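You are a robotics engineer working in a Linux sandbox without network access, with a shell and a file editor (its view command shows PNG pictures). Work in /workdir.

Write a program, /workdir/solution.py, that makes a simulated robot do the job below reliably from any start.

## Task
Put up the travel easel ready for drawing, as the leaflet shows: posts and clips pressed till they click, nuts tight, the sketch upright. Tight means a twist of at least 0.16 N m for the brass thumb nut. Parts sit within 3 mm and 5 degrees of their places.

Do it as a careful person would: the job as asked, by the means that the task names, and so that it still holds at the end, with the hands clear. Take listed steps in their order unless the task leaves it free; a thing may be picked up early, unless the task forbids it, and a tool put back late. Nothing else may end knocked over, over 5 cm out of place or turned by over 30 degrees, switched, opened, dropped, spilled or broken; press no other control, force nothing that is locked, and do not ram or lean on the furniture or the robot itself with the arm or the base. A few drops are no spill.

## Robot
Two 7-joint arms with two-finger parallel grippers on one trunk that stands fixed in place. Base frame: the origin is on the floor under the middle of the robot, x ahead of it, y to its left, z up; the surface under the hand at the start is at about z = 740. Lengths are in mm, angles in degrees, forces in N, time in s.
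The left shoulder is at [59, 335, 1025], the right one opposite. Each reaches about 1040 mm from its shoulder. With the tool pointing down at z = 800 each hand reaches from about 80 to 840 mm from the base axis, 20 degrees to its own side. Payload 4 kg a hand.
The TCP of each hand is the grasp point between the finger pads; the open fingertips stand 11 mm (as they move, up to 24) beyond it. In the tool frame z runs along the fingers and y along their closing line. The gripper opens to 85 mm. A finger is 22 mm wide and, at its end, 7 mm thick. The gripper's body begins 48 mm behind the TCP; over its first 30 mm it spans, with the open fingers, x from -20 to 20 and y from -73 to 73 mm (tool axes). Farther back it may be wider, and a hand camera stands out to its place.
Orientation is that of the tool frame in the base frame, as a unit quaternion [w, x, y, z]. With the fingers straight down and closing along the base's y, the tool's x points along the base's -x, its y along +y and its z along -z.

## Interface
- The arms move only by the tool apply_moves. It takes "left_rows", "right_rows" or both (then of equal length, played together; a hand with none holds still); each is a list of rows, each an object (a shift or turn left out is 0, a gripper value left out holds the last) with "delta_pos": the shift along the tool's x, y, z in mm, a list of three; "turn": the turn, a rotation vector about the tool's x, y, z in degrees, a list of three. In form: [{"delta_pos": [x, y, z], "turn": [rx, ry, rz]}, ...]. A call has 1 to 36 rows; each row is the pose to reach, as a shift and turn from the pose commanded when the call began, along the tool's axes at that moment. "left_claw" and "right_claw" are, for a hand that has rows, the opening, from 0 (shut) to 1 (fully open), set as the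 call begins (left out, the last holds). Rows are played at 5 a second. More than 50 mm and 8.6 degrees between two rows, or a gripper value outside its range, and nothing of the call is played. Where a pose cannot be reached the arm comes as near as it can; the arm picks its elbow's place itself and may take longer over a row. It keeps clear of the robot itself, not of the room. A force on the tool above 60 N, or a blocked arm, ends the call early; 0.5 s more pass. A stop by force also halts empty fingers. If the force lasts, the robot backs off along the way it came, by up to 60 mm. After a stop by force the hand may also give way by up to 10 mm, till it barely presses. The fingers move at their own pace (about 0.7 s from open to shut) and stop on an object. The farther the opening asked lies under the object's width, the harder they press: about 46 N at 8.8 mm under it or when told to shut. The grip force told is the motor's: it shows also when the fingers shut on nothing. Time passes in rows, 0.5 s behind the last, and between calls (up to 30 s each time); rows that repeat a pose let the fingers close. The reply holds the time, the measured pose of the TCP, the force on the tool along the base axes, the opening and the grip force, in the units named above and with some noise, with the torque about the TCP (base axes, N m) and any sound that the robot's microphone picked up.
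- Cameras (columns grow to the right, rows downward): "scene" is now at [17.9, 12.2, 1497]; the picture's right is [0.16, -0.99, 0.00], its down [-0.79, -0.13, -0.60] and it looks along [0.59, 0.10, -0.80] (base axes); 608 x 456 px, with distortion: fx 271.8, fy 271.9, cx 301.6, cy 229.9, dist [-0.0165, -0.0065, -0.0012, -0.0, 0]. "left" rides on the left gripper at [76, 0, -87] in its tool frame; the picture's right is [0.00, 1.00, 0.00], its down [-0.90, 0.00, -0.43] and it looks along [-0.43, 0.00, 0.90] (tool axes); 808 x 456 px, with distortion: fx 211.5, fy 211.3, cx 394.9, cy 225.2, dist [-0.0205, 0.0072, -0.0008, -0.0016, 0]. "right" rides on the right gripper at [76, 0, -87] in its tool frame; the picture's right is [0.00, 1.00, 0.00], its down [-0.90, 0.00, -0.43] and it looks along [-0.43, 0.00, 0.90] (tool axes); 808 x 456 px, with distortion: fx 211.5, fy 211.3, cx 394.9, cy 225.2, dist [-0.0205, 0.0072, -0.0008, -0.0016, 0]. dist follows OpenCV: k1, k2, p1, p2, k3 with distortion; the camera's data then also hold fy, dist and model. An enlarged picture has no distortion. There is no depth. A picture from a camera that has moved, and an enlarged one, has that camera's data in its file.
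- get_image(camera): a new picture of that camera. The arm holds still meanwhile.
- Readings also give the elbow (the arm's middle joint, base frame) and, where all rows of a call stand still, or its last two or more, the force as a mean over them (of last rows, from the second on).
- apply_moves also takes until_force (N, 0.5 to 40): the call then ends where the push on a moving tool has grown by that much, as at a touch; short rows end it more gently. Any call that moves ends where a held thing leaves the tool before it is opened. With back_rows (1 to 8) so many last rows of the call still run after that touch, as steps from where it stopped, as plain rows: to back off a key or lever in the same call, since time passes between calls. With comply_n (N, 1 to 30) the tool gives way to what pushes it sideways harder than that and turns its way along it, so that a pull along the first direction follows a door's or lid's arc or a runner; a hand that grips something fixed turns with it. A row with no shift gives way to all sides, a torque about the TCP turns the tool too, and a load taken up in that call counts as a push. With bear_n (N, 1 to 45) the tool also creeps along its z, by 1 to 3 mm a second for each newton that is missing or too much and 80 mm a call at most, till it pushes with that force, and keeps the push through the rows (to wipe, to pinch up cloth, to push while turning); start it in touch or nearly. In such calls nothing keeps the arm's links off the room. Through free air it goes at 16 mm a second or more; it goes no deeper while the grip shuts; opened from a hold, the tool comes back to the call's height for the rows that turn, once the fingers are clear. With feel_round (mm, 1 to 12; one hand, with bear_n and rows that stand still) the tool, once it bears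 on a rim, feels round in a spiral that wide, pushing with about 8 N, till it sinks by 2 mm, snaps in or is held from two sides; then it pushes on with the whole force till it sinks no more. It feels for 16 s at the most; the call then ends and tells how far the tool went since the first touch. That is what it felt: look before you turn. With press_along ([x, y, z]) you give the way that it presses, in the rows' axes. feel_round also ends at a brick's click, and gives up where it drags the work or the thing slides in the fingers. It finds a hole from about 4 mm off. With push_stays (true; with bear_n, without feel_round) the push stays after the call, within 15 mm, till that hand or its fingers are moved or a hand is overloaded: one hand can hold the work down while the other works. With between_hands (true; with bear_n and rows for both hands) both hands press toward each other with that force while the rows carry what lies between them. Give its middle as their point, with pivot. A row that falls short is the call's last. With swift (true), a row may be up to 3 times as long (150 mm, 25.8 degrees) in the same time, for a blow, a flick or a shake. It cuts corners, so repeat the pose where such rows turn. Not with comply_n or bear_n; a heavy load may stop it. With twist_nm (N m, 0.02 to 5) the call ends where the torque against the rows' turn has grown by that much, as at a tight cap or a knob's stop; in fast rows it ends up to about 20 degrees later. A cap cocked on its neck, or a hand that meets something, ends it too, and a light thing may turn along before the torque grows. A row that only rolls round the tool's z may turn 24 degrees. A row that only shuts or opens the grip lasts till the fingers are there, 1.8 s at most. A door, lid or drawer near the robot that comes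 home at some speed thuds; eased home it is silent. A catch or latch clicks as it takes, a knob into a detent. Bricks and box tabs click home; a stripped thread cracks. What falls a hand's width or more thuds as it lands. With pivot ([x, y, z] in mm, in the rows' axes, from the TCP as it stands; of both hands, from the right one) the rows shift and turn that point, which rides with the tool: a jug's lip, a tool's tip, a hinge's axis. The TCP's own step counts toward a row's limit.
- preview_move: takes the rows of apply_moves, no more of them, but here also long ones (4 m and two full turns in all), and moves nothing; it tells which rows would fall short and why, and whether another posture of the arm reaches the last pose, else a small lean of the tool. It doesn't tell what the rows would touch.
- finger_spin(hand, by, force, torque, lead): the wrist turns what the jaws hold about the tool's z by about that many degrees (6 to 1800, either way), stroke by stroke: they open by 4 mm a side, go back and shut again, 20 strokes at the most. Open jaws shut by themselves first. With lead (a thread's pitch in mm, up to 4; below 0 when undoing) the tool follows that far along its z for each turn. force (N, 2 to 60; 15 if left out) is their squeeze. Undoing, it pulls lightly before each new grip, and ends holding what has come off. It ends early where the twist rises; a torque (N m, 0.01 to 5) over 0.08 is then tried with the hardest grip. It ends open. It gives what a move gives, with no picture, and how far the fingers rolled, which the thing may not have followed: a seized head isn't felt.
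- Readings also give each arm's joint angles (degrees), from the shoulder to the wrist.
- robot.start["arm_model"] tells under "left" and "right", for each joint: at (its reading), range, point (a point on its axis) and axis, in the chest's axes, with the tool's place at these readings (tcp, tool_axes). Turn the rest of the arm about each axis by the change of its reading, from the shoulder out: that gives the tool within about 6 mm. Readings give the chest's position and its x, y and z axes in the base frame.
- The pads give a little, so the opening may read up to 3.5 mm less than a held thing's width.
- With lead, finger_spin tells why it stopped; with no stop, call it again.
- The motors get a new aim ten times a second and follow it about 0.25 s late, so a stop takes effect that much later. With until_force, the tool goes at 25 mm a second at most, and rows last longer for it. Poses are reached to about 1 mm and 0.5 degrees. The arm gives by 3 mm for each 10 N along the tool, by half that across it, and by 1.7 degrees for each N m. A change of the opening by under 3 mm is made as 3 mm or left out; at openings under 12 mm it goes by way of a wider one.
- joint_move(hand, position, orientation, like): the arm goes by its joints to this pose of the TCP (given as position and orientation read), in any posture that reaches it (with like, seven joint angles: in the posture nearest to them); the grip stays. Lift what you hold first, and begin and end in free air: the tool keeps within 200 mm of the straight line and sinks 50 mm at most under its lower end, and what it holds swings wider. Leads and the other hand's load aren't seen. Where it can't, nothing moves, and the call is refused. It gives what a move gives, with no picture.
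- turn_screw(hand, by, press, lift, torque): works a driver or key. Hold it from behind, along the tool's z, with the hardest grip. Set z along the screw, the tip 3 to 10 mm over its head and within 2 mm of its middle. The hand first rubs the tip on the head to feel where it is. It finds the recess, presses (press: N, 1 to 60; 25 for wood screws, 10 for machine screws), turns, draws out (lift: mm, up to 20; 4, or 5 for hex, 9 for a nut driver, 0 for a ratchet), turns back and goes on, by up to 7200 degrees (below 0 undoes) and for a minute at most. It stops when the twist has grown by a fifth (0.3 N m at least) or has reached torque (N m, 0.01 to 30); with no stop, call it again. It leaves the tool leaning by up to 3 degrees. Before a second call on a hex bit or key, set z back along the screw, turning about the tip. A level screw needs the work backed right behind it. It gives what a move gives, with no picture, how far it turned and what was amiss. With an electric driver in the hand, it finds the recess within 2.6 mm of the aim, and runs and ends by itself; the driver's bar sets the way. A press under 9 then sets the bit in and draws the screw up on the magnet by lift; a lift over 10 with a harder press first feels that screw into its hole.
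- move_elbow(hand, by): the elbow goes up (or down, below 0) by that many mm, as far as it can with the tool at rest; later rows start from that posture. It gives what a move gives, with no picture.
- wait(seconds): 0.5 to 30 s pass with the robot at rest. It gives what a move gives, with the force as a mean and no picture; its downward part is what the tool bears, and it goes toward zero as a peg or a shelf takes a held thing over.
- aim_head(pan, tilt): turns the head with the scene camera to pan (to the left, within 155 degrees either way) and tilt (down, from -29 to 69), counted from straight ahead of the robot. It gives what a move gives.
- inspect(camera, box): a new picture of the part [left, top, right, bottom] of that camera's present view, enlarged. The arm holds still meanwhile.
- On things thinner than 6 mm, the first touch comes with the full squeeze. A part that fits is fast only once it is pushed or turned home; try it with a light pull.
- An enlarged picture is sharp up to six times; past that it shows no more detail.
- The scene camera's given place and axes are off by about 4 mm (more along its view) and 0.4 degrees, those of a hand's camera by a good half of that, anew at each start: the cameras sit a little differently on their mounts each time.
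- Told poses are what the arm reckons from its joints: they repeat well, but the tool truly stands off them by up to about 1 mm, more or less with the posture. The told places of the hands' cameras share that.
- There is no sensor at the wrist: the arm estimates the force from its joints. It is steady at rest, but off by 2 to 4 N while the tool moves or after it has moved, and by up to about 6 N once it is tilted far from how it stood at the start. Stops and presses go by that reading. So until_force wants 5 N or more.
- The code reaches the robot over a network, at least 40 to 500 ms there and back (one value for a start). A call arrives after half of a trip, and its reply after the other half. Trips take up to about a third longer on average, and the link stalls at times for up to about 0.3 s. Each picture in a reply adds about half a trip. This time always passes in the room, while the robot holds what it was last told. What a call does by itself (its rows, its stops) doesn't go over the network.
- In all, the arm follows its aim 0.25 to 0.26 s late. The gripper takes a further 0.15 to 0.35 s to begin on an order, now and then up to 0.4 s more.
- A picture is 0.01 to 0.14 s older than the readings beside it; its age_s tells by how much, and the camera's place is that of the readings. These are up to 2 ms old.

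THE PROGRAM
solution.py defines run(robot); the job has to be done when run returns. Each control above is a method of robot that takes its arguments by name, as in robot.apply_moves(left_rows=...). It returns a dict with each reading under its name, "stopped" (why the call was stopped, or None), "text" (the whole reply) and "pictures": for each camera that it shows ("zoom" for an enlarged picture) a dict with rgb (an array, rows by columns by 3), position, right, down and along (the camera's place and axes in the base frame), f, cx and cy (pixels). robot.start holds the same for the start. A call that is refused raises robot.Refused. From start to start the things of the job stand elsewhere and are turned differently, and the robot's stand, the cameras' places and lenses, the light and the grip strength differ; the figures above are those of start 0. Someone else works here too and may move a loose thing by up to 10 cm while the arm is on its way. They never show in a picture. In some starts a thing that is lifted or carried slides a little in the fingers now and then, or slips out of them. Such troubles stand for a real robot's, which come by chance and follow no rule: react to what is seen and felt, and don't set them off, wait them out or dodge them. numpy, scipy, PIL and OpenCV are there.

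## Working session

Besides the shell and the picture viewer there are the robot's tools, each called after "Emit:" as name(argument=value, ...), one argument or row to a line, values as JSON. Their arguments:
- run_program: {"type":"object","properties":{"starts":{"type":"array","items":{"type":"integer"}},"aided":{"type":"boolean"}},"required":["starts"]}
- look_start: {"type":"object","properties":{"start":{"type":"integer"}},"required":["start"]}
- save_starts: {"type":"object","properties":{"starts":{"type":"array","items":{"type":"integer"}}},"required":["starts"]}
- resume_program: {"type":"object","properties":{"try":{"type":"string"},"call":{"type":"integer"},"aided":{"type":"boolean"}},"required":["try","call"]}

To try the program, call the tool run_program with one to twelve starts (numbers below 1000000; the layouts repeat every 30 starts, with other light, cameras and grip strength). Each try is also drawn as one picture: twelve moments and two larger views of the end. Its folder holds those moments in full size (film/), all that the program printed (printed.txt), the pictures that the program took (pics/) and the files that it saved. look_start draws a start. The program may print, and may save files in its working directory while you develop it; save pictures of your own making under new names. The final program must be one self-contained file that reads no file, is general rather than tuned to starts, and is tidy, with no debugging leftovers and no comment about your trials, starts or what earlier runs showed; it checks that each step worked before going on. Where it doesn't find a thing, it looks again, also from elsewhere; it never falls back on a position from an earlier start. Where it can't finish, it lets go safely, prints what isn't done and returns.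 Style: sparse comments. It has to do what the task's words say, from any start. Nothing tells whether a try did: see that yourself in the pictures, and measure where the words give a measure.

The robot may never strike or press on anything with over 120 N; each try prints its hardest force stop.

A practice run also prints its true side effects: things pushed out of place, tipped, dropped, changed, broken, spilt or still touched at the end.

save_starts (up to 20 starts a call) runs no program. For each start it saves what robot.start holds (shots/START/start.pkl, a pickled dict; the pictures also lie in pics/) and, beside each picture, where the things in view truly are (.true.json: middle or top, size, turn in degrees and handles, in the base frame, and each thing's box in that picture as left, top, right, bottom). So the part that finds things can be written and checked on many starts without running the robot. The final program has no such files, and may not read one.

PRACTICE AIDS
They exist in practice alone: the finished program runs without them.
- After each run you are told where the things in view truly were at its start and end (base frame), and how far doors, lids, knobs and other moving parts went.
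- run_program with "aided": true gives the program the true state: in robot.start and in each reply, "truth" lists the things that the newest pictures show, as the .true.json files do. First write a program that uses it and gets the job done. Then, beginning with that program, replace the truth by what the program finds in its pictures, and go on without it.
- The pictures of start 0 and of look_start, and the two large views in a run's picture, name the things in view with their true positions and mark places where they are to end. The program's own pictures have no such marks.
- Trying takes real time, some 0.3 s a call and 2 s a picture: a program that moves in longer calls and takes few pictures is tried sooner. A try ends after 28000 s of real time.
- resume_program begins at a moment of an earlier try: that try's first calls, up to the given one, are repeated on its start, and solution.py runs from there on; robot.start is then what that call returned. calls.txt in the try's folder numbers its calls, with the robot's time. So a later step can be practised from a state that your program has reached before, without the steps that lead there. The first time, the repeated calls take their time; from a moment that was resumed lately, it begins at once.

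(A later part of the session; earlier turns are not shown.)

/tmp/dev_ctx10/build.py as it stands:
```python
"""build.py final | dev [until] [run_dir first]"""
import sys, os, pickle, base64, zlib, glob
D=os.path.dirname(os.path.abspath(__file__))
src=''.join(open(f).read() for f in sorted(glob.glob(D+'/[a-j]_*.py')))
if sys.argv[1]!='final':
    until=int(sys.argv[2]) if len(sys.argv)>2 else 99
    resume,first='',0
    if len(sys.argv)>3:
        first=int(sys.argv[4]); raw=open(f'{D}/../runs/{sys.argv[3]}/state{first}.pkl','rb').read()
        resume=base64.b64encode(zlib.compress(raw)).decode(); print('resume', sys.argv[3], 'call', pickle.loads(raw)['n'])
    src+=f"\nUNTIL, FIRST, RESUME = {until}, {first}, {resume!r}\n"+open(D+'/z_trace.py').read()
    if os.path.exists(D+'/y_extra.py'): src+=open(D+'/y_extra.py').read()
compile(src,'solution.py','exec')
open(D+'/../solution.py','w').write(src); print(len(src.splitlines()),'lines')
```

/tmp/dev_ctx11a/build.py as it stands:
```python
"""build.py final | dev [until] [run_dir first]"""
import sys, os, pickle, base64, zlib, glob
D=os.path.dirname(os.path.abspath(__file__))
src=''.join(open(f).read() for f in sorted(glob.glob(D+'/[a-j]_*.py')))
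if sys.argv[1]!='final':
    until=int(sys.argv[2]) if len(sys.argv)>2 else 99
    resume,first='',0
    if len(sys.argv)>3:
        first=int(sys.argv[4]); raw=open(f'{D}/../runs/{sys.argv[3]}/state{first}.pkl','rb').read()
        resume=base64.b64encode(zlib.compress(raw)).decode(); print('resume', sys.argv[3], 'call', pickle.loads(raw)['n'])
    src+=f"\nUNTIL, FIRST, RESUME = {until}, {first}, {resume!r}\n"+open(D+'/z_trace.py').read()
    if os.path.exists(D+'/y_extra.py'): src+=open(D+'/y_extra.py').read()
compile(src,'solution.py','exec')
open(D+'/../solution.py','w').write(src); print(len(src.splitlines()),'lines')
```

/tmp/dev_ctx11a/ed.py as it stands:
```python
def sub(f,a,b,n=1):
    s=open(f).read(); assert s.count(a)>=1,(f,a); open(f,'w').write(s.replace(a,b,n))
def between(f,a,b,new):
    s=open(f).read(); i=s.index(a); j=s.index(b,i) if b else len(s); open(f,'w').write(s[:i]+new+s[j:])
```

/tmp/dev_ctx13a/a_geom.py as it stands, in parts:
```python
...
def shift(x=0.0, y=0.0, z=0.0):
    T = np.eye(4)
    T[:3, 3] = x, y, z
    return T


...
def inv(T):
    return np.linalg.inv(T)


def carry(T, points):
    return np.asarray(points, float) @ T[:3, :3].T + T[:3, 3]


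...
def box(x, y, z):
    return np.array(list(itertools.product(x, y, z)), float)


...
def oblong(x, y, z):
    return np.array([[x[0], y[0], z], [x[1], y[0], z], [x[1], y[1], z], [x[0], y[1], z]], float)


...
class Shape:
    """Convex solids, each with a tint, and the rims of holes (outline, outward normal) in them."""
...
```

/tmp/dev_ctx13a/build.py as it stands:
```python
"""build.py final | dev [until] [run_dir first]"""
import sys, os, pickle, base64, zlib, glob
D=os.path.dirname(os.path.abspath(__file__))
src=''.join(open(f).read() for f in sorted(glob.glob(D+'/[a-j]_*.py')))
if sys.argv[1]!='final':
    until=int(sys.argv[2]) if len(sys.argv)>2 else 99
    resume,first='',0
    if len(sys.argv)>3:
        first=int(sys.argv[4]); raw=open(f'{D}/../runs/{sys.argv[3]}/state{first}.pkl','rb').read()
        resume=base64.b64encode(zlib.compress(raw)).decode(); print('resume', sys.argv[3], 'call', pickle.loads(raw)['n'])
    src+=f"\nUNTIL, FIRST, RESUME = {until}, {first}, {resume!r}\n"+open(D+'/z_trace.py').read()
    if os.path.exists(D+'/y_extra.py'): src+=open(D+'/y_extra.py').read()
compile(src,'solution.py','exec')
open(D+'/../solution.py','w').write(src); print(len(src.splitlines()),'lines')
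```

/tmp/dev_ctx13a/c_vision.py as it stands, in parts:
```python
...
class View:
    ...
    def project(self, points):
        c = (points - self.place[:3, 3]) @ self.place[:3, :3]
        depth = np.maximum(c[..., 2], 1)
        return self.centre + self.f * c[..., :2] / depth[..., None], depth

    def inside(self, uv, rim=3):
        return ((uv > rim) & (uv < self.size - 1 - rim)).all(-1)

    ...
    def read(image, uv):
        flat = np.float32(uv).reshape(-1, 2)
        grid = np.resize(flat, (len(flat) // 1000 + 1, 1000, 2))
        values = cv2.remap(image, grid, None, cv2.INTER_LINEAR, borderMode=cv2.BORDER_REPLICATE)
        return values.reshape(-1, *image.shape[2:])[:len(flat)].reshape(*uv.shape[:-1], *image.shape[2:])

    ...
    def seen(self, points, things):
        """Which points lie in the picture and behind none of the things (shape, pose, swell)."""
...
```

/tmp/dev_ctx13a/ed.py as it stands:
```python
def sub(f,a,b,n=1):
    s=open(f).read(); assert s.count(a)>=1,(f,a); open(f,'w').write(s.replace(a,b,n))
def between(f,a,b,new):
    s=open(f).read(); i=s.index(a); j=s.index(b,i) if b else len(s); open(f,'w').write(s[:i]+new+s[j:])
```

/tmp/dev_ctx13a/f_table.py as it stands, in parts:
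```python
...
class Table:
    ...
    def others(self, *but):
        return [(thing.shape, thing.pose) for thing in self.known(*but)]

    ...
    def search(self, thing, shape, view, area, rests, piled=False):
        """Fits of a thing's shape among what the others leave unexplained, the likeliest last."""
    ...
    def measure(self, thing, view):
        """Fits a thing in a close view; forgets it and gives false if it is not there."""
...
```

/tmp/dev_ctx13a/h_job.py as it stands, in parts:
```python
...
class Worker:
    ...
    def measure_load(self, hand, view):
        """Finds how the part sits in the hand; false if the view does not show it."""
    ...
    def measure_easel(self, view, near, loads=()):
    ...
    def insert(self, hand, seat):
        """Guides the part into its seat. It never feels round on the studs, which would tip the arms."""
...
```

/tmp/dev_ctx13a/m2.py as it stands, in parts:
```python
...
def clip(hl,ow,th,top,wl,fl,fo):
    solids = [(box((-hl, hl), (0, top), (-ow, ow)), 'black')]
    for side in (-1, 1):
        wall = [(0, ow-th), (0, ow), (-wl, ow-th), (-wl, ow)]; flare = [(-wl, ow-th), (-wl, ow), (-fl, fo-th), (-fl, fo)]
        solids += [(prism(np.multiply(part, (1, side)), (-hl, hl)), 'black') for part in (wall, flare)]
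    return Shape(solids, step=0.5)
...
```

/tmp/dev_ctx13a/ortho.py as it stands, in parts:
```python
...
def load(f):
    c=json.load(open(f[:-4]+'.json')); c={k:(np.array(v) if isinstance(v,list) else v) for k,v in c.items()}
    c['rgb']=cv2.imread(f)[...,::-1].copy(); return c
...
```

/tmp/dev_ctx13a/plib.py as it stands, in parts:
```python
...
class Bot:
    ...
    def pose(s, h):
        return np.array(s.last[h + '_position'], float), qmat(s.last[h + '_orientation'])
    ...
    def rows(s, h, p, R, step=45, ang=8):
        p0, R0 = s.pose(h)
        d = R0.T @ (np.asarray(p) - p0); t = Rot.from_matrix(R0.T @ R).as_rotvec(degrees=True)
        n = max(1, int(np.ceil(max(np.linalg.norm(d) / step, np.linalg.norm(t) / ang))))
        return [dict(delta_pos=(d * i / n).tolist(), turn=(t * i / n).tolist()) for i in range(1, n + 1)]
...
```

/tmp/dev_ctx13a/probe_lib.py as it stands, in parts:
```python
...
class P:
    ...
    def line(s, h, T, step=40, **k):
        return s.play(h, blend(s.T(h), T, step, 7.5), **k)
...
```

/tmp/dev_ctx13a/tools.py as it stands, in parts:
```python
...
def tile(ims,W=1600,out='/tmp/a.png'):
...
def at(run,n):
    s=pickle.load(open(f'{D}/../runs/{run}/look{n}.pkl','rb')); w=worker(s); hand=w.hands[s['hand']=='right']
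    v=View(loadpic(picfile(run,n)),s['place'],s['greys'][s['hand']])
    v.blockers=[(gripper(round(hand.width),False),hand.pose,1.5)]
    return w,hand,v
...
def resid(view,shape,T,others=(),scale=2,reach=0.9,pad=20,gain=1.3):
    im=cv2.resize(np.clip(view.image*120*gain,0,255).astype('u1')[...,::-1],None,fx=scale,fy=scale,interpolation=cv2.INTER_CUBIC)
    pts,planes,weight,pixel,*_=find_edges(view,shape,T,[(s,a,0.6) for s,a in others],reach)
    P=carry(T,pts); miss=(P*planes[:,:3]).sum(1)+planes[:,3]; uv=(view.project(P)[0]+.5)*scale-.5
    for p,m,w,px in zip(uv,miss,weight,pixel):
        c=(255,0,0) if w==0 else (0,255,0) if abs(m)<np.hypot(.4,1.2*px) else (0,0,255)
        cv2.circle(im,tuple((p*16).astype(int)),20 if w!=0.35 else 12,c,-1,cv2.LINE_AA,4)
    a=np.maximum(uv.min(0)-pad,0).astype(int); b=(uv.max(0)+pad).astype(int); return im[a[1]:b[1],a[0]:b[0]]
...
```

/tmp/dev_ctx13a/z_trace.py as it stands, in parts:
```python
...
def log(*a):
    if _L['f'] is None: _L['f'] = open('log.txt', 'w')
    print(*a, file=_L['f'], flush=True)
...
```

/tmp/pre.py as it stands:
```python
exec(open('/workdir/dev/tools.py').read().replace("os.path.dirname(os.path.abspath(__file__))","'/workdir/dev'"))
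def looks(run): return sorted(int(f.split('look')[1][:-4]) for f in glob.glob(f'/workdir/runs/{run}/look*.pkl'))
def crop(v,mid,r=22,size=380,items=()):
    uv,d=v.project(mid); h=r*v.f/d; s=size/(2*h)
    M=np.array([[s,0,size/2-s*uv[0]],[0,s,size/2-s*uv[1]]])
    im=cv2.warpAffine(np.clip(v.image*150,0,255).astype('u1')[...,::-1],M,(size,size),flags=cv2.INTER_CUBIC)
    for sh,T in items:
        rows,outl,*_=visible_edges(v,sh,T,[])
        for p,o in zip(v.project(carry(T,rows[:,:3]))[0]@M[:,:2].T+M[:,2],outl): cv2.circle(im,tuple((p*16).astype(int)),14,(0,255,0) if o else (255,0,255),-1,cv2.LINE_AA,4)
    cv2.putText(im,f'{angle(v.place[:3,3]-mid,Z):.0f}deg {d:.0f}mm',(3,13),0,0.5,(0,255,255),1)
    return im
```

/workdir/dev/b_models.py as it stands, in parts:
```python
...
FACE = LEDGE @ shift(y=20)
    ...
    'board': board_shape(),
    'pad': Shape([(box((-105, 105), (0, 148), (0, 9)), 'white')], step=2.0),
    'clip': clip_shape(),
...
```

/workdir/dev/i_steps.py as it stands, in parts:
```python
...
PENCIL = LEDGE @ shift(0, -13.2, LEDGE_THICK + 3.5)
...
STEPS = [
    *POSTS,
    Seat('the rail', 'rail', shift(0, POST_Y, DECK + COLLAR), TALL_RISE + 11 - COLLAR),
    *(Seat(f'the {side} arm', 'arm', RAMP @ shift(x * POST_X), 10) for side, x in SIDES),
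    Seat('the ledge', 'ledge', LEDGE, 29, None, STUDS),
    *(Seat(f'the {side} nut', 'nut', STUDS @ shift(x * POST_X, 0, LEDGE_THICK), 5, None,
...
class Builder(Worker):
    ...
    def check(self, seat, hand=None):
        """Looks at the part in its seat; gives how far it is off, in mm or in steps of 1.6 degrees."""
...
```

View /tmp/a.png

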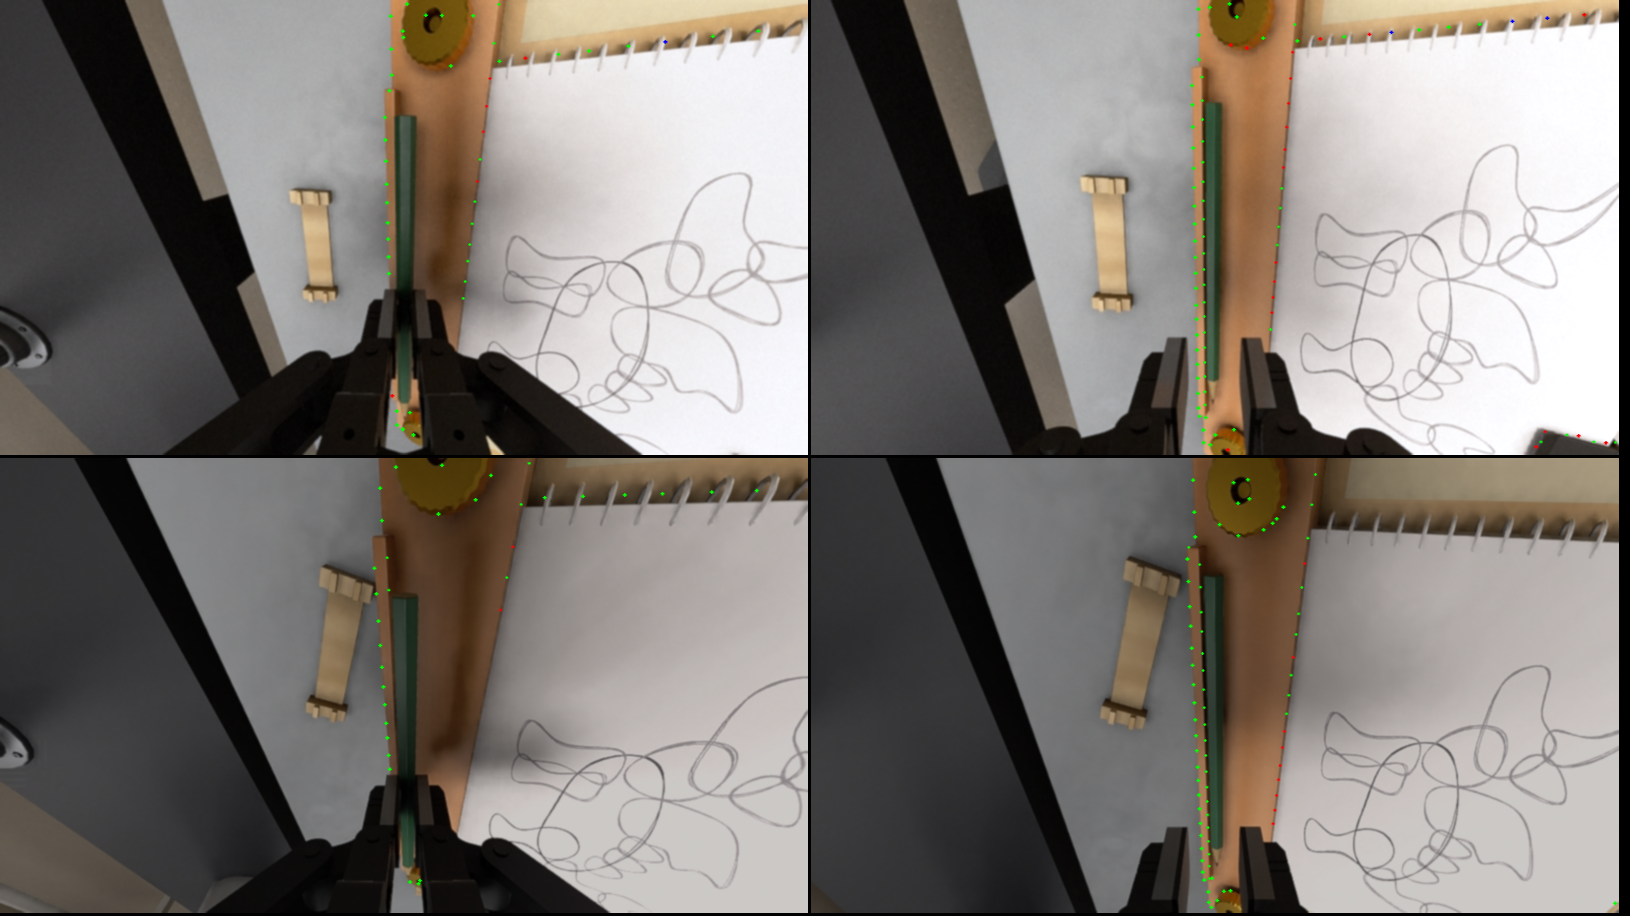

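```bash
cd /workdir/dev; cat > /tmp/tp5.py <<'EOF'
exec(open('/tmp/pre.py').read())
import time
out=[];t0=time.time();tt=0
for r in sorted(glob.glob('/workdir/runs/03[012]_start*')):
  run=os.path.basename(r)
  if 'check the pencil' not in open(r+'/log.txt').read(): continue
  L=looks(run); res=[]
  Eref=None
  for n in L[-5:]:
    w,hand,v=at(run,n)
    pen=[t for t in w.table.things if t.kind=='pencil'][0]
    if hand.thing is pen or n==L[-1]:
        if Eref is None: Eref=w.easel.pose.copy()
        w.easel.pose=Eref.copy()
        loads=[(pen.shape,hand.pose@hand.held)] if hand.thing else []
        if n==L[-1]: pen.pose=Eref@PENCIL
        t=time.time(); w.measure_easel(v,(Eref@PENCIL)[:3,3],loads); tt+=time.time()-t
        res.append(carry(inv(Eref@PENCIL),(w.easel.pose@PENCIL)[:3,3])[0])
  out.append((res[0],res[-1])); print(run[4:],np.round(res,1),end='; ')
out=np.array(out); print('\n',out.std(0),np.abs(out).max(0),np.diff(out).std(),np.abs(np.diff(out)).max(),tt)
EOF
python /tmp/tp5.py; cat > /tmp/e3.py <<'EOF'
import sys; sys.path.insert(0,'/workdir/dev')
from ed import *
between('c_vision.py',"    thinning = max((len(keep) + 1) / 700, 1)","    inward = np.where","""    candidates, thinning = keep, max(len(keep) / 700, 1)
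    length = np.cumsum(np.linalg.norm(np.cross(to_eye[keep], rows[keep, 3:6]), axis=1))
    for thinning in (thinning, max(thinning / 3.5, 1))[:1 + (thinning > 1.5)]:
        keep = candidates[np.diff(np.floor(length / thinning), prepend=-1) > 0]
        keep = keep[view.seen(carry(T, rows[keep, :3]), [(shape, T, -0.15), *others])]
        if len(keep) > 130:
            break
""")
EOF
python /tmp/e3.py; python /tmp/tp5.py
```

```text
start158 [-1.5  1.8 -0.7]; start160 [2.6 2.5]; start161 [1.1 1.4]; start163 [0.7 0.7]; start164 [-0.4 -1. ]; start165 [ 0.  -0.2]; start167 [0.4 0.5]; start168 [0.3 0.6]; start169 [ 0.1 -0.4]; start171 [ 1.7 -0.1]; start172 [-0.2  1.7 -0.5]; start173 [ 0.  -0.8]; start175 [-0.2  0.3]; start176 [0.5 0.2]; start177 [1.2 1.4 1.1]; start178 [-0.5 -0.8]; start179 [0.2 0.3 0. ]; start180 [1.4 1.6]; start181 [-1.  -0.3]; start182 [1.7 1.8]; start183 [1.1 1.1]; start184 [0.4 1.6]; start185 [2.  1.9]; start186 [ 0.  -0.7]; 
 [0.95 0.99] [2.57 2.49] 0.5829388997057133 1.7472029421010369 56.91681218147278
start158 [ 1.3  1.6 -0.5]; start160 [0.5 0.6]; start161 [1.1 1.4]; start163 [0.7 0.7]; start164 [1.2 1.3]; start165 [-0.2 -0.2]; start167 [0.3 0.5]; start168 [0.4 0.7]; start169 [-0.  -0.4]; start171 [-0.1  0.1]; start172 [-0.3 -0.6  1.7]; start173 [-0.1 -0.6]; start175 [-0.1  0.3]; start176 [0.5 0.1]; start177 [1.2 1.4 1.1]; start178 [-0.6 -1.3]; start179 [0.1 0.3 0. ]; start180 [1.4 1.6]; start181 [ 0.  -1.2]; start182 [1.6 1.8]; start183 [1.1 1.2]; start184 [0.6 1.5]; start185 [1.8 1.8]; start186 [-0.2 -0.5]; 
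 [0.68 0.93] [1.85 1.84] 0.6855344638024677 1.9581291950199358 105.67191863059998
```

```bash
cd /workdir/dev; for s in 178 179 180 181 182 183 184 185 186; do echo $s $(grep "check the \(pad\|board\)" ../runs/032_start$s/log.txt | cut -c6-100); done; cat > /tmp/tq.py <<'EOF'
exec(open('/tmp/pre.py').read())
import re
def rect(v,T,xr,yr,z,s=8):
    xs=np.arange(*xr,1/s); ys=np.arange(*yr,1/s)[::-1]
    P=xs[None,:,None]*X+ys[:,None,None]*Y+z*Z
    im=np.clip(v.read(v.image,v.project(carry(T,P))[0])*130,0,255).astype('u1')[...,::-1].copy()
    for x in (-140,-105,105,140): cv2.line(im,(int((x-xr[0])*s),0),(int((x-xr[0])*s),25),(0,0,255),1)
    return im
ims=[]
for s in (178,180,183,184,185,186):
    run=f'032_start{s}'
    txt=open(f'/workdir/runs/{run}/log.txt').read()
    c=int(re.search(r'=== step 12 .* call (\d+)',txt)[1])
    n=[n for n in looks(run) if n<=c][-1]
    w,hand,v=at(run,n)
    w.measure_easel(v,(w.easel.pose@FACE)[:3,3])
    T=w.easel.pose@FACE@shift(z=6)
    print(s,n,carry(inv(T),v.place[:3,3]))
    ims+= [rect(v,T,(-145,-90),(50,90),9,7),rect(v,T,(90,145),(50,90),9,7)]
tile(ims,1600)
EOF
python /tmp/tq.py
```

```text
178 ck the board left check the board off 1.7 [-1.7 0.3 0.3 -0.3 0. 0.2] 0.86 0.94 ck the pad left check the pad off 1.0 [ 0.4 -0.3 -1.3 -0.1 -0.3 0.2] 0.98 0.86
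179 ck the board left check the board off 0.7 [ 0.2 0.1 -0.2 0. -0.3 0.1] 0.8 0.94 ck the pad left check the pad off 0.8 [ 0.4 -0.2 -0.8 -0. -0.4 0.1] 0.98 0.75
180 ck the board left check the board off 0.6 [ 0.3 -1.5 -0.8 0.2 -0.8 0.2] 0.75 1.0 ck the pad left check the pad off 1.5 [ 1.4 -0. -0.6 0.1 -0.4 0.2] 0.98 0.94
181 ck the board left check the board off 0.6 [ 0.1 -0.7 0.3 0.1 -0. 0. ] 0.73 0.91 ck the pad left check the pad off 0.5 [ 0. 0.2 0.7 -0.1 -0.1 0. ] 0.89 0.79
182 ck the board left check the board off 0.5 [ 0.5 -0.5 1.2 -0.3 0.7 -0.2] 0.77 0.99 ck the pad left check the pad off 1.4 [ 1.2 0.1 -0.9 -0. -0.4 0.2] 0.99 0.68
183 ck the board left check the board off 1.1 [ 0.3 -1.3 0.4 0.1 0.2 -0.2] 0.73 1.0 ck the pad left check the pad off 1.4 [ 1.2 -0.1 -1. 0. -0.3 0.1] 0.99 0.8
184 ck the board left check the board off 0.8 [ 0.9 0.4 0.5 0. 0. -0.2] 0.87 0.94 ck the pad left check the pad off 0.7 [ 0.2 -0. -0.9 -0.1 -0.3 -0. ] 0.98 0.6
185 ck the board left check the board off 1.2 [-0. -1.2 -0.1 0.1 -0.4 0.1] 0.79 1.0 ck the pad left check the pad off 0.6 [-0. -0.1 -0.9 -0.1 -0.3 -0. ] 0.97 0.88
186 ck the board left check the board off 1.1 [ 1.2 -0.1 0.3 -0.1 -0.2 -0.1] 0.86 0.96 ck the pad left check the pad off 0.6 [-0.4 -0.2 -0.9 -0.1 -0.5 0.1] 0.98 0.93
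178 288 [ 24.07 210.47 193.19]
180 264 [ 28.32 206.71 186.31]
183 362 [ 27.01 205.24 189.07]
184 351 [ 75.09 200.35 179.4 ]
185 318 [ 78.53 202.43 176.53]
186 280 [ 75.14 196.9  174.63]
```

View /tmp/a.png

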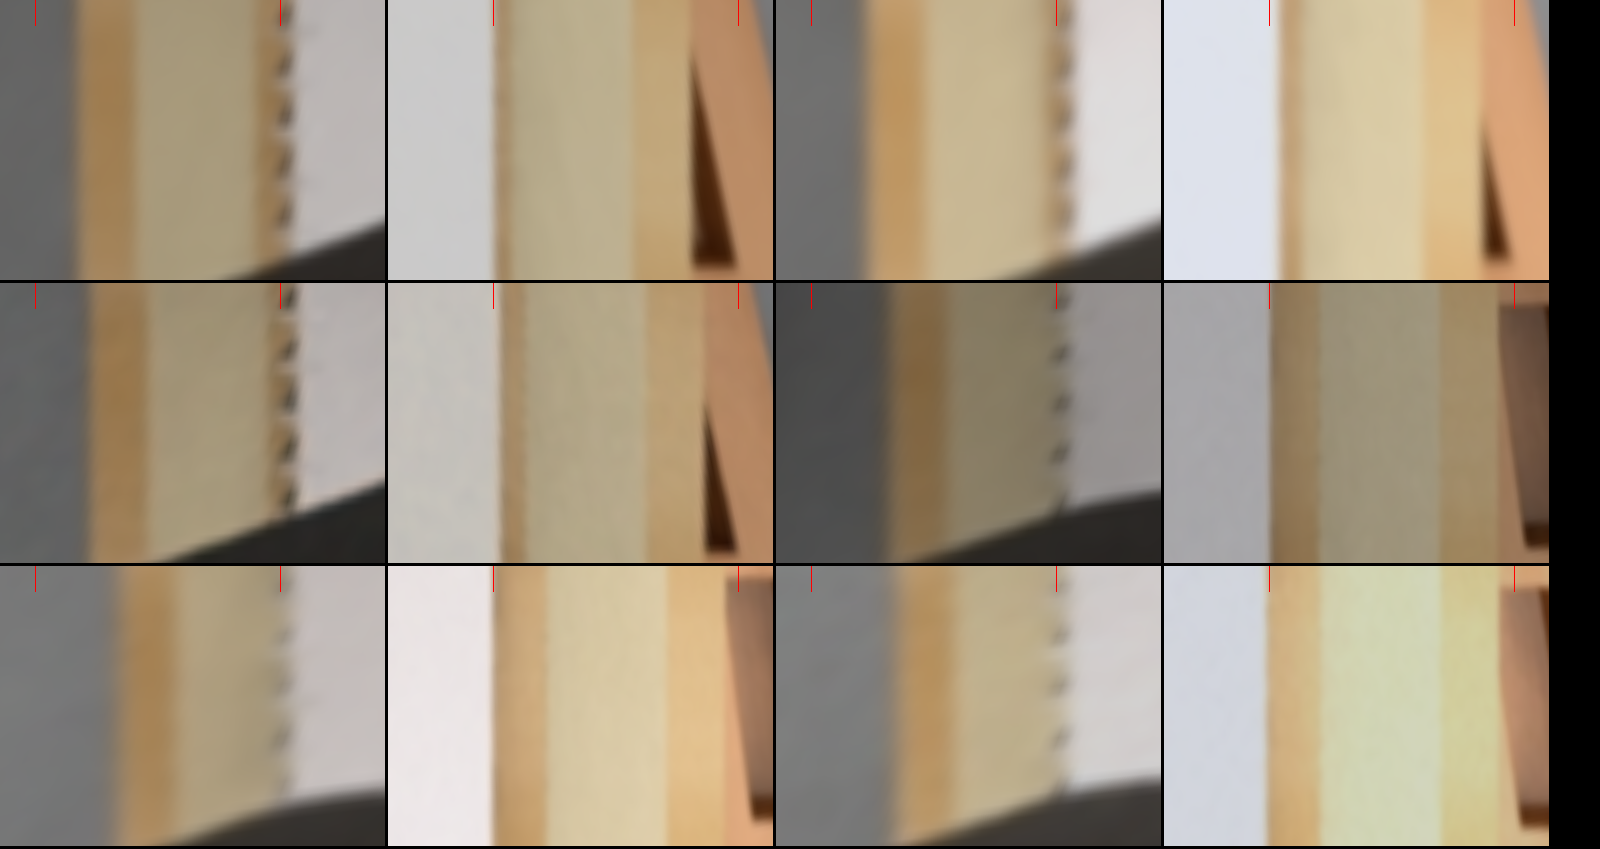

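```bash
cd /workdir; python - <<'EOF'
import json,glob
f=sorted(glob.glob('shots/*/pics/*scene*.true.json'))[0]
d=json.load(open(f))
for t in (d if isinstance(d,list) else d.get('things',d)):
    if any(k in str(t) for k in ('pad','board','pencil')): print(t)
EOF
```

```text
{'name': 'notched plywood board', 'centre': [518.0, 534.0, 824.0], 'size': [280.0, 14.0, 157.0], 'yaw': -6.0, 'tilt': 0, 'foot_top_z': [746.0, 903.0], 'box': [129, 166, 188, 260]}
{'name': 'spiral drawing pad', 'centre': [512.0, 480.0, 820.0], 'size': [212.0, 9.0, 148.0], 'yaw': -6.0, 'tilt': 0, 'foot_top_z': [746.0, 894.0], 'box': [153, 177, 205, 255]}
{'name': 'green drafting pencil', 'centre': [439.0, 185.0, 756.0], 'size': [172.0, 8.0, 7.0], 'yaw': -84.0, 'tilt': 0, 'foot_top_z': [752.0, 759.0], 'box': [240, 256, 295, 261]}
```

```bash
cd /workdir/dev; cat > /tmp/tq2.py <<'EOF'
exec(open('/tmp/pre.py').read())
import re
truth=dict(zip(range(178,187),np.array([-0.9,-0.6,0.6,-0.4,0.1,0.4,-1.5,-2.0,-1.4])+1))
for s in truth:
    run=f'032_start{s}'
    txt=open(f'/workdir/runs/{run}/log.txt').read()
    c=int(re.search(r'=== step 12 .* call (\d+)',txt)[1]); c0=int(re.search(r'=== step 11 .* call (\d+)',txt)[1])
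    out=[]
    for n in [n for n in looks(run) if c0<n<=c]:
        w,hand,v=at(run,n)
        pad=[t for t in w.table.things if t.kind=='pad'][0]
        if hand.thing is pad:
            h0=hand.held.copy(); w.measure_load(hand,v); out.append(f'held {(inv(h0)@hand.held)[:3,3].round(1)}')
        elif pad.carrier:
            p0=pad.pose.copy(); w.table.measure(pad,v); out.append(f'rack {(inv(p0)@pad.pose)[:3,3].round(1)}')
        else:
            w.part=pad; hand.look=lambda p:v; seat=STEPS[11]
            off=w.check(seat,hand); out.append(f'check {off:.1f} {(carry(inv(w.easel.pose@seat.place),pad.middle)-pad.shape.middle).round(1)}')
    print(s,f'{truth[s]:+.1f}',' '.join(out))
EOF
python /tmp/tq2.py; python - <<'EOF'
import sys; sys.path.insert(0,'/workdir/dev')
from ed import *
sub('b_models.py',"""Shape([(box((-105, 105), (0, 148), (0, 9)), 'white')], step=2.0)""","""Shape([(box((-103, 105), (0, 148), (0, 9)), 'white')], step=2.0)""")
EOF
python /tmp/tq2.py; python /tmp/tp5.py
```

```text
178 +0.1 rack [-0.4 -0.  -0.2] held [-0.7 -0.1 -0.1] check 1.0 [ 0.4 -0.3 -1.3]
179 +0.4 rack [ 0.6 -0.  -0.1] held [-0.2  0.   0. ] check 0.8 [ 0.4 -0.2 -0.8]
180 +1.6 rack [-0.7 -0.  -0.2] held [-0.3  0.1  0. ] check 1.5 [ 1.4 -0.  -0.6]
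181 +0.6 rack [-1.  -0.   1.1] held [0.1 0.1 0. ] check 0.5 [0.1 0.2 0.7]
182 +1.1 rack [-0.4 -0.   0.2] held [-0.4 -0.  -0.1] check 1.4 [ 1.2  0.1 -0.9]
183 +1.4 rack [ 0.3 -0.1 -0.3] held [-0.1 -0.  -0. ] check 1.4 [ 1.2 -0.1 -1. ]
184 -0.5 rack [ 0.1 -0.1 -1.2] held [-0.3 -0.  -0. ] check 0.7 [ 0.2 -0.  -0.9]
185 -1.0 rack [ 1.   0.  -0.4] held [ 0.4  0.2 -0.1] check 0.6 [-0.  -0.1 -0.8]
186 -0.4 rack [-0.5 -0.   0. ] held [-0.7 -0.1 -0. ] check 0.6 [-0.4 -0.2 -0.9]
178 +0.1 rack [-1.2  0.1 -0.2] held [-0.7 -0.1 -0.1] check 0.2 [-0.1  0.2  0.3]
179 +0.4 rack [-1.   0.1 -0.2] held [-0.2  0.   0. ] check 0.2 [0.2 0.2 0.4]
180 +1.6 rack [-1.5  0.1 -0.2] held [-0.3  0.1  0. ] check 1.0 [0.9 0.3 0.9]
181 +0.6 rack [-1.  -0.   0.7] held [0.1 0.1 0. ] check 0.4 [0.4 0.2 0.2]
182 +1.1 rack [-1.2  0.1  0.2] held [-0.4 -0.  -0.1] check 0.8 [0.7 0.4 0.7]
183 +1.4 rack [-0.5  0.  -0.3] held [-0.1 -0.  -0. ] check 0.7 [0.6 0.4 0.5]
184 -0.5 rack [-1.7  0.  -1.2] held [-0.3 -0.  -0. ] check 0.2 [0.  0.3 0.3]
185 -1.0 rack [ 1.   0.  -0.4] held [ 0.4  0.2 -0.1] check 0.3 [-0.2  0.2  0.2]
186 -0.4 rack [-2.   0.   0.1] held [-0.7 -0.1 -0. ] check 0.6 [-0.5  0.1  0.2]
start158 [-0.6 -0.6 -0.2]; start160 [0.6 0.5]; start161 [-0.8 -0.5]; start163 [0.6 0.7]; start164 [-0.7 -0.6]; start165 [-0.1 -0.3]; start167 [-1.5 -1.3]; start168 [0.4 0.6]; start169 [-0.  -0.4]; start171 [-0.2 -0.2]; start172 [-0.1 -0.3 -0.2]; start173 [-0.6 -0.5]; start175 [-0.2  0.1]; start176 [0.3 0. ]; start177 [-0.6 -0.4 -0.7]; start178 [-0.3 -0.3]; start179 [0.1 0.3 0. ]; start180 [-0.5 -0.2]; start181 [0.2 0. ]; start182 [1.7 1.8]; start183 [-0.8 -0.7]; start184 [ 0.5 -0.4]; start185 [-0.1 -0. ]; start186 [-0.  -0.1]; 
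 [0.62 0.58] [1.66 1.79] 0.26392017830515474 0.891107918058168 111.25708031654358
```

```bash
cd /workdir/dev; python - <<'EOF'
import sys; sys.path.insert(0,'/workdir/dev')
from ed import *
sub('b_models.py',"""Shape([(box((-103, 105), (0, 148), (0, 9)), 'white')], step=2.0)""","""Shape([(np.vstack([oblong((-105, 105), (0, 148), 0), oblong((-103, 105), (0, 148), 9)]), 'white')], step=2.0)""")
EOF
python /tmp/tq2.py; cat > /tmp/tq3.py <<'EOF'
exec(open('/tmp/pre.py').read())
import re
ims=[]
for s in (178,184,186,185):
    run=f'032_start{s}'
    txt=open(f'/workdir/runs/{run}/log.txt').read()
    c0=int(re.search(r'=== step 11 .* call (\d+)',txt)[1])
    n=[n for n in looks(run) if c0<n][0]
    w,hand,v=at(run,n)
    pad=[t for t in w.table.things if t.kind=='pad'][0]
    w.table.measure(pad,v)
    ims.append(resid(v,pad.shape,pad.pose,w.table.others(pad),1,pad=30))
tile(ims)
EOF
python /tmp/tq3.py
```

```text
178 +0.1 rack [-0.9  0.  -0.2] held [-0.7 -0.1 -0.1] check 0.3 [-0.2  0.2  0.3]
179 +0.4 rack [-0.2  0.  -0.1] held [-0.2  0.   0. ] check 0.2 [0.2 0.2 0.4]
180 +1.6 rack [-1.1  0.  -0.2] held [-0.3  0.1  0. ] check 2.9 [0.9 4.  1.8]
181 +0.6 rack [-0.3 -0.   0.7] held [0.1 0.1 0. ] check 0.4 [0.4 0.2 0.2]
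182 +1.1 rack [-1.1  0.1  0.3] held [-0.4 -0.  -0.1] check 0.7 [0.7 0.4 0.7]
183 +1.4 rack [-0.3  0.  -0.3] held [-0.1 -0.  -0. ] check 0.6 [0.6 0.4 0.5]
184 -0.5 rack [-0.9 -0.  -1.2] held [-0.3 -0.  -0. ] check 0.2 [0.  0.3 0.3]
185 -1.0 rack [ 1.5 -0.  -0.4] held [ 0.4  0.2 -0.1] check 0.3 [-0.2  0.3  0.2]
186 -0.4 rack [-1.5  0.   0.1] held [-0.6 -0.1 -0. ] check 0.6 [-0.5  0.1  0.2]
```

View /tmp/a.png

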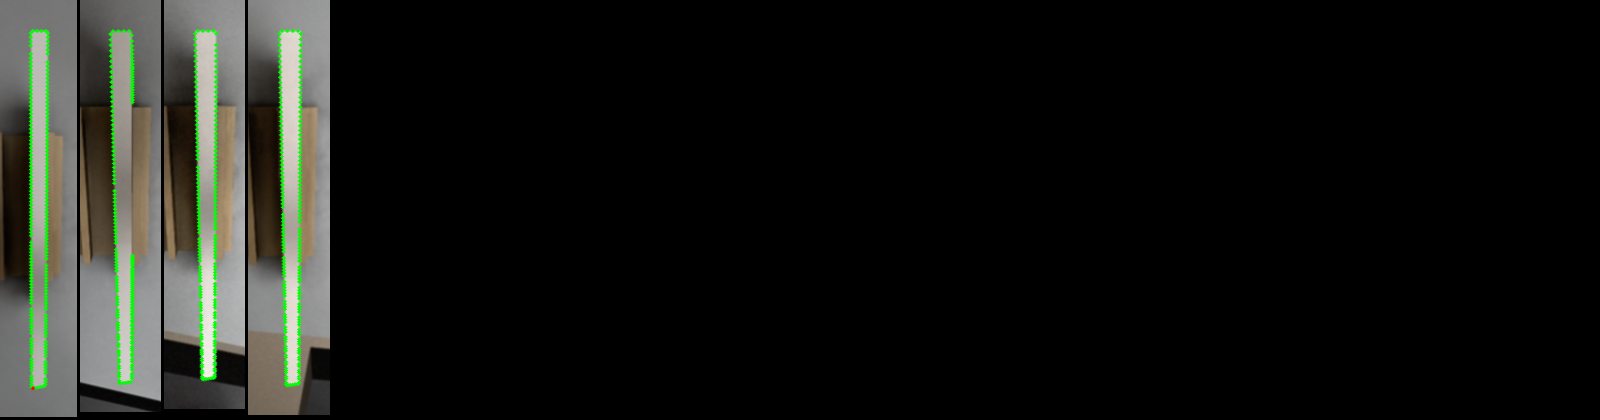

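```bash
cd /workdir/dev; python - <<'EOF'
import sys; sys.path.insert(0,'/workdir/dev')
from ed import *
sub('b_models.py',"""Shape([(np.vstack([oblong((-105, 105), (0, 148), 0), oblong((-103, 105), (0, 148), 9)]), 'white')], step=2.0)""","""Shape([(box((-105, 105), (0, 148), (0, 9)), 'white')], step=2.0)""")
EOF
cat > /tmp/tq3.py <<'EOF'
exec(open('/tmp/pre.py').read())
import re
ims=[]
def rect(v,T,xr,zr,s=12):
    xs=np.arange(*xr,1/s); zs=np.arange(*zr,1/s)[::-1]
    P=xs[None,:,None]*X+zs[:,None,None]*Z+148*Y
    im=np.clip(v.read(v.image,v.project(carry(T,P))[0])*120,0,255).astype('u1')[...,::-1].copy()
    for x in (-105,105): cv2.line(im,(int((x-xr[0])*s),0),(int((x-xr[0])*s),35),(0,0,255),1)
    return im
for s in range(178,187):
    run=f'032_start{s}'
    txt=open(f'/workdir/runs/{run}/log.txt').read()
    c0=int(re.search(r'=== step 11 .* call (\d+)',txt)[1])
    n=[n for n in looks(run) if c0<n][0]
    w,hand,v=at(run,n)
    pad=[t for t in w.table.things if t.kind=='pad'][0]
    w.table.measure(pad,v); e=carry(inv(pad.pose),v.place[:3,3]).round(); print(s,e)
    ims.append(np.hstack([rect(v,pad.pose,(-115,-95),(-4,13)),rect(v,pad.pose,(95,115),(-4,13))]))
tile(ims,1460)
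EOF
python /tmp/tq3.py
```

```text
178 [ 27. 321.   4.]
179 [ 75. 305.   3.]
180 [ 30. 314.   4.]
181 [-26. 316.   3.]
182 [ 27. 321.   3.]
183 [ 28. 316.   7.]
184 [ 78. 306.  10.]
185 [ 77. 305.   6.]
186 [ 79. 300.   6.]
```

View /tmp/a.png

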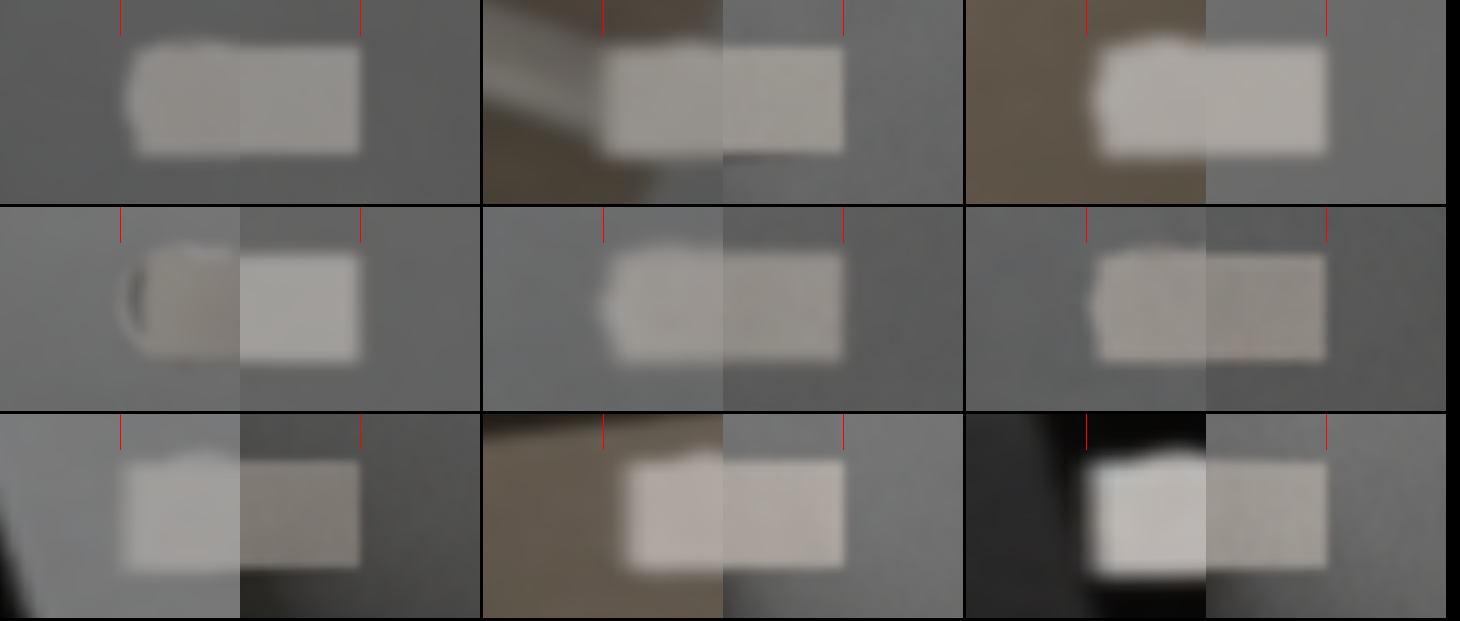

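```bash
cd /workdir/dev; python - <<'EOF'
import sys; sys.path.insert(0,'/workdir/dev')
from ed import *
sub('b_models.py',"""Shape([(box((-105, 105), (0, 148), (0, 9)), 'white')], step=2.0)""","""Shape([(box((-103, 105), (0, 148), (0, 9)), 'white'), (box((-105, -103), (142, 148), (0, 9)), None)], step=2.0)""")
EOF
python /tmp/tq2.py; python /tmp/tp5.py
```

```text
178 +0.1 rack [-0.4 -0.  -0.2] held [-0.7 -0.1 -0.1] check 0.2 [-0.1  0.2  0.3]
179 +0.4 rack [ 0.6 -0.  -0.1] held [-0.2  0.   0. ] check 0.2 [0.2 0.2 0.4]
180 +1.6 rack [-0.6 -0.  -0.2] held [-0.3  0.1  0. ] check 1.4 [1.3 0.2 0.9]
181 +0.6 rack [-1.   0.   0.7] held [0.1 0.1 0. ] check 0.4 [0.3 0.2 0.2]
182 +1.1 rack [-0.4 -0.   0.2] held [-0.4 -0.  -0.1] check 0.7 [0.7 0.4 0.7]
183 +1.4 rack [ 0.3 -0.1 -0.3] held [-0.1 -0.  -0. ] check 0.6 [0.6 0.4 0.5]
184 -0.5 rack [ 0.  -0.1 -1.2] held [-0.3 -0.  -0. ] check 0.2 [0.  0.3 0.3]
185 -1.0 rack [ 0.9  0.  -0.4] held [ 0.4  0.2 -0.1] check 0.3 [-0.2  0.2  0.2]
186 -0.4 rack [-0.5 -0.   0. ] held [-0.7 -0.1 -0. ] check 0.6 [-0.5  0.1  0.2]
start158 [-0.6 -0.6 -0.2]; start160 [0.6 0.5]; start161 [-0.8 -0.5]; start163 [0.6 0.7]; start164 [-0.7 -0.6]; start165 [-0.1 -0.3]; start167 [-1.5 -1.3]; start168 [0.4 0.6]; start169 [-0.  -0.4]; start171 [-0.2 -0.2]; start172 [-0.1 -0.3 -0.2]; start173 [-0.6 -0.5]; start175 [-0.2  0.1]; start176 [0.3 0. ]; start177 [-0.6 -0.4 -0.7]; start178 [-0.3 -0.3]; start179 [0.1 0.3 0. ]; start180 [-0.5 -0.2]; start181 [0.2 0. ]; start182 [1.7 1.8]; start183 [-0.8 -0.7]; start184 [ 0.5 -0.4]; start185 [-0.1 -0. ]; start186 [-0.  -0.1]; 
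 [0.62 0.59] [1.66 1.79] 0.2666210602450304 0.891107918058168 79.66574311256409
```

```bash
cd /workdir/dev; python - <<'EOF'
import sys; sys.path.insert(0,'/workdir/dev')
from ed import *
between('c_vision.py',"    keep = np.flatnonzero(outline | crease","    inward = np.where","""    facing = np.flatnonzero(outline | crease | rim & (first > 0.15))
    facing = facing[view.inside(view.project(carry(T, rows[facing, :3]))[0])]
    length = np.cumsum(np.linalg.norm(np.cross(to_eye[facing], rows[facing, 3:6]), axis=1))
    for most in (700, 2400):
        thinning = max(len(facing) / most, 1)
        keep = facing[np.diff(np.floor(length / thinning), prepend=-1) > 0]
        keep = keep[view.seen(carry(T, rows[keep, :3]), [(shape, T, -0.15), *others])]
        if len(keep) > 130 or thinning < 1.5:
            break
""")
EOF
for s in 181 183 185; do echo == $s; grep -n -B14 "did not come between" ../runs/032_start$s/log.txt | grep -v "File\|^[0-9]*-    [a-z~_]\|preview" | sed "s/apply_moves //; s/'//g; s/ j\[[-0-9,]*\]//" | cut -c1-200 | head -24; done
```

```text
== 181
566-> take right clip   
567-> send_home left
569-   #283 {left_rows: 15, left_claw: 1.0} t886 p[399.2,569.9,1030.8] F[0.3,-0.8,1.2] w85.0 g0.2
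571-   #285 {right_rows: 21, right_claw: 1.0} t891 p[623.8,-325.6,861.2] F[-0.5,-2.3,1.4] w85.0 g0.1
572-   #286 {right_rows: 2} t892 p[626.7,-327.6,860.8] F[0.0,-1.9,0.5] w85.0 g0.1
573-   #287 {right_rows: 6, right_claw: 1.0} t894 p[671.7,-278.1,828.0] F[-1.0,-2.6,-0.8] w85.0 g0.1
574-   #289 {right_rows: 5, right_claw: 0.59} t896 p[697.8,-280.7,800.2] F[-2.3,-0.1,0.2] w50.3 g0.1
575-   #290 {right_rows: 13, until_force: 9} t900 p[720.3,-283.1,777.7] F[-0.8,-1.4,-0.2] w50.3 g0.0
576-     feel left -0.1
577-   #291 {right_rows: 1, right_claw: 0.0} t901 p[720.3,-282.9,778.2] F[-1.2,-1.6,-0.7] w0.0 g35.7
578-   #292 {right_rows: 1, right_claw: 0.59} t903 p[720.4,-282.9,778.3] F[-1.4,-1.7,-0.5] w49.5 g0.1
579-   #293 {right_rows: 6} t905 p[671.2,-277.5,828.1] F[-1.1,-0.3,0.3] w49.5 g0.2
580:! take: the clip did not come between the fingers
581-     fits 1.00/0.96 0.26/0.91 0.31/0.97 0.30/0.97 0.33/0.99 0.31/0.97 0.23/0.98 0.67/0.89 0.60/0.92 0.67/0.90 0.67/0.90 0.60/0.92 0.64/0.91 0.38/0.94
582:! attempt: the clip did not come between the fingers
== 183
498-   #246 {right_rows: 21, right_claw: 1.0} t680 p[472.1,-406.5,1006.3] F[-1.3,-0.4,0.5] w85.2 g0.0
499-   #247 {right_rows: 2} t681 p[473.7,-406.2,1003.3] F[-1.4,-0.9,0.5] w85.2 g0.0
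500-   #248 {right_rows: 8, right_claw: 1.0} t684 p[400.1,-570.4,1029.9] F[0.0,-0.8,2.1] w85.2 g0.2
501-   #249 joint_move {hand: right, position: [400.0, -570.0, 1030.0], orientation: [-0.0, 1.0, -0.08, -0.0], like: [-35, 20, 0, 88, 0, 72, 26]} t686 p[399.6,-569.9,1030.0] F[-0.9,-1.5,1.2] w85.2 g0.
503-   #251 {left_rows: 21, left_claw: 1.0} t692 p[484.3,53.8,924.5] F[-0.5,0.9,1.5] w85.2 g0.0
504-   #252 {left_rows: 10, left_claw: 1.0} t694 p[519.6,-166.7,813.9] F[0.0,0.4,1.6] w85.2 g0.1
505-   #254 {left_rows: 5, left_claw: 0.4} t697 p[546.6,-167.5,787.7] F[0.7,-0.1,1.9] w34.0 g0.1
506-   #255 {left_rows: 13, until_force: 9} t700 p[568.5,-168.4,764.8] F[0.1,0.5,1.5] w34.0 g0.0
507-     feel left 0.5
508-   #256 {left_rows: 1, left_claw: 0.0} t702 p[568.7,-169.1,767.3] F[-1.8,0.2,3.6] w0.0 g28.2
509-   #257 {left_rows: 1, left_claw: 0.4} t704 p[568.6,-168.3,764.8] F[0.4,0.4,1.9] w34.0 g0.7
510-   #258 {left_rows: 6} t706 p[519.1,-166.7,814.3] F[1.6,1.7,1.7] w34.0 g0.0
511:! take: the nut did not come between the fingers
512-     fits 0.94/0.88 0.85/0.80 0.85/0.80 0.35/0.67 0.31/0.56 0.83/0.80 0.31/0.64 0.94/0.86 0.36/0.86
513:! attempt: the nut did not come between the fingers
== 185
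142-   plan short post at [531. -92. 750.] up [100   0   0] cost 4.1 0.6s [(0, 1, L, 60, 0.7, 3.4)]
143-> take left short post   
144-> send_home right
146-   #79 {right_rows: 19, right_claw: 1.0} t204 p[400.7,-571.0,1028.2] F[-0.2,1.7,-1.9] w85.3 g0.0
148-   #81 {left_rows: 21, left_claw: 1.0} t210 p[278.4,45.6,838.0] F[0.9,-1.1,1.1] w85.3 g0.1
149-   #82 {left_rows: 3, left_claw: 1.0} t211 p[272.1,10.5,826.5] F[-1.5,-0.7,0.0] w85.3 g0.0
150-   #84 {left_rows: 5, left_claw: 0.35} t215 p[272.3,29.8,793.5] F[-0.3,-0.7,-0.7] w30.0 g0.1
151-   #85 {left_rows: 13, until_force: 9} t219 p[274.3,45.8,766.3] F[-0.5,0.7,0.7] w30.0 g0.1
152-     feel left 0.1
153-   #86 {left_rows: 1, left_claw: 0.0} t220 p[274.4,45.7,766.4] F[-0.3,1.0,0.9] w0.0 g31.5
154-   #87 {left_rows: 1, left_claw: 0.35} t222 p[274.4,45.8,766.4] F[-0.4,1.0,1.1] w30.0 g0.1
155-   #88 {left_rows: 6} t224 p[272.5,10.9,827.0] F[0.2,-1.3,-1.8] w30.0 g0.1
156:! take: the short post did not come between the fingers
157-     fits 0.84/0.97 0.84/0.97 0.84/0.98 0.39/0.86 0.84/0.97 0.83/0.97 0.64/0.91 0.64/0.91 0.62/0.92 0.35/0.76 0.64/0.91 0.40/0.88 0.65/0.80 0.65/0.80
158:! attempt: the short post did not come between the fingers
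```

```bash
cd /workdir/dev; python build.py dev && timeout 500 python dry.py ../runs/028_start120 2>&1 | tail -5; rm -rf /tmp/dev_ctx13b; cp -r /workdir/dev /tmp/dev_ctx13b
```

```text
2197 lines
../runs/028_start120 1 0 3 4 1 1 0 2 1 0 3 1 7' 7' 0 0 0 | j [ 79  86  80 123  95 104 128] minJ2 11 jm 4 short 0 16s 
```

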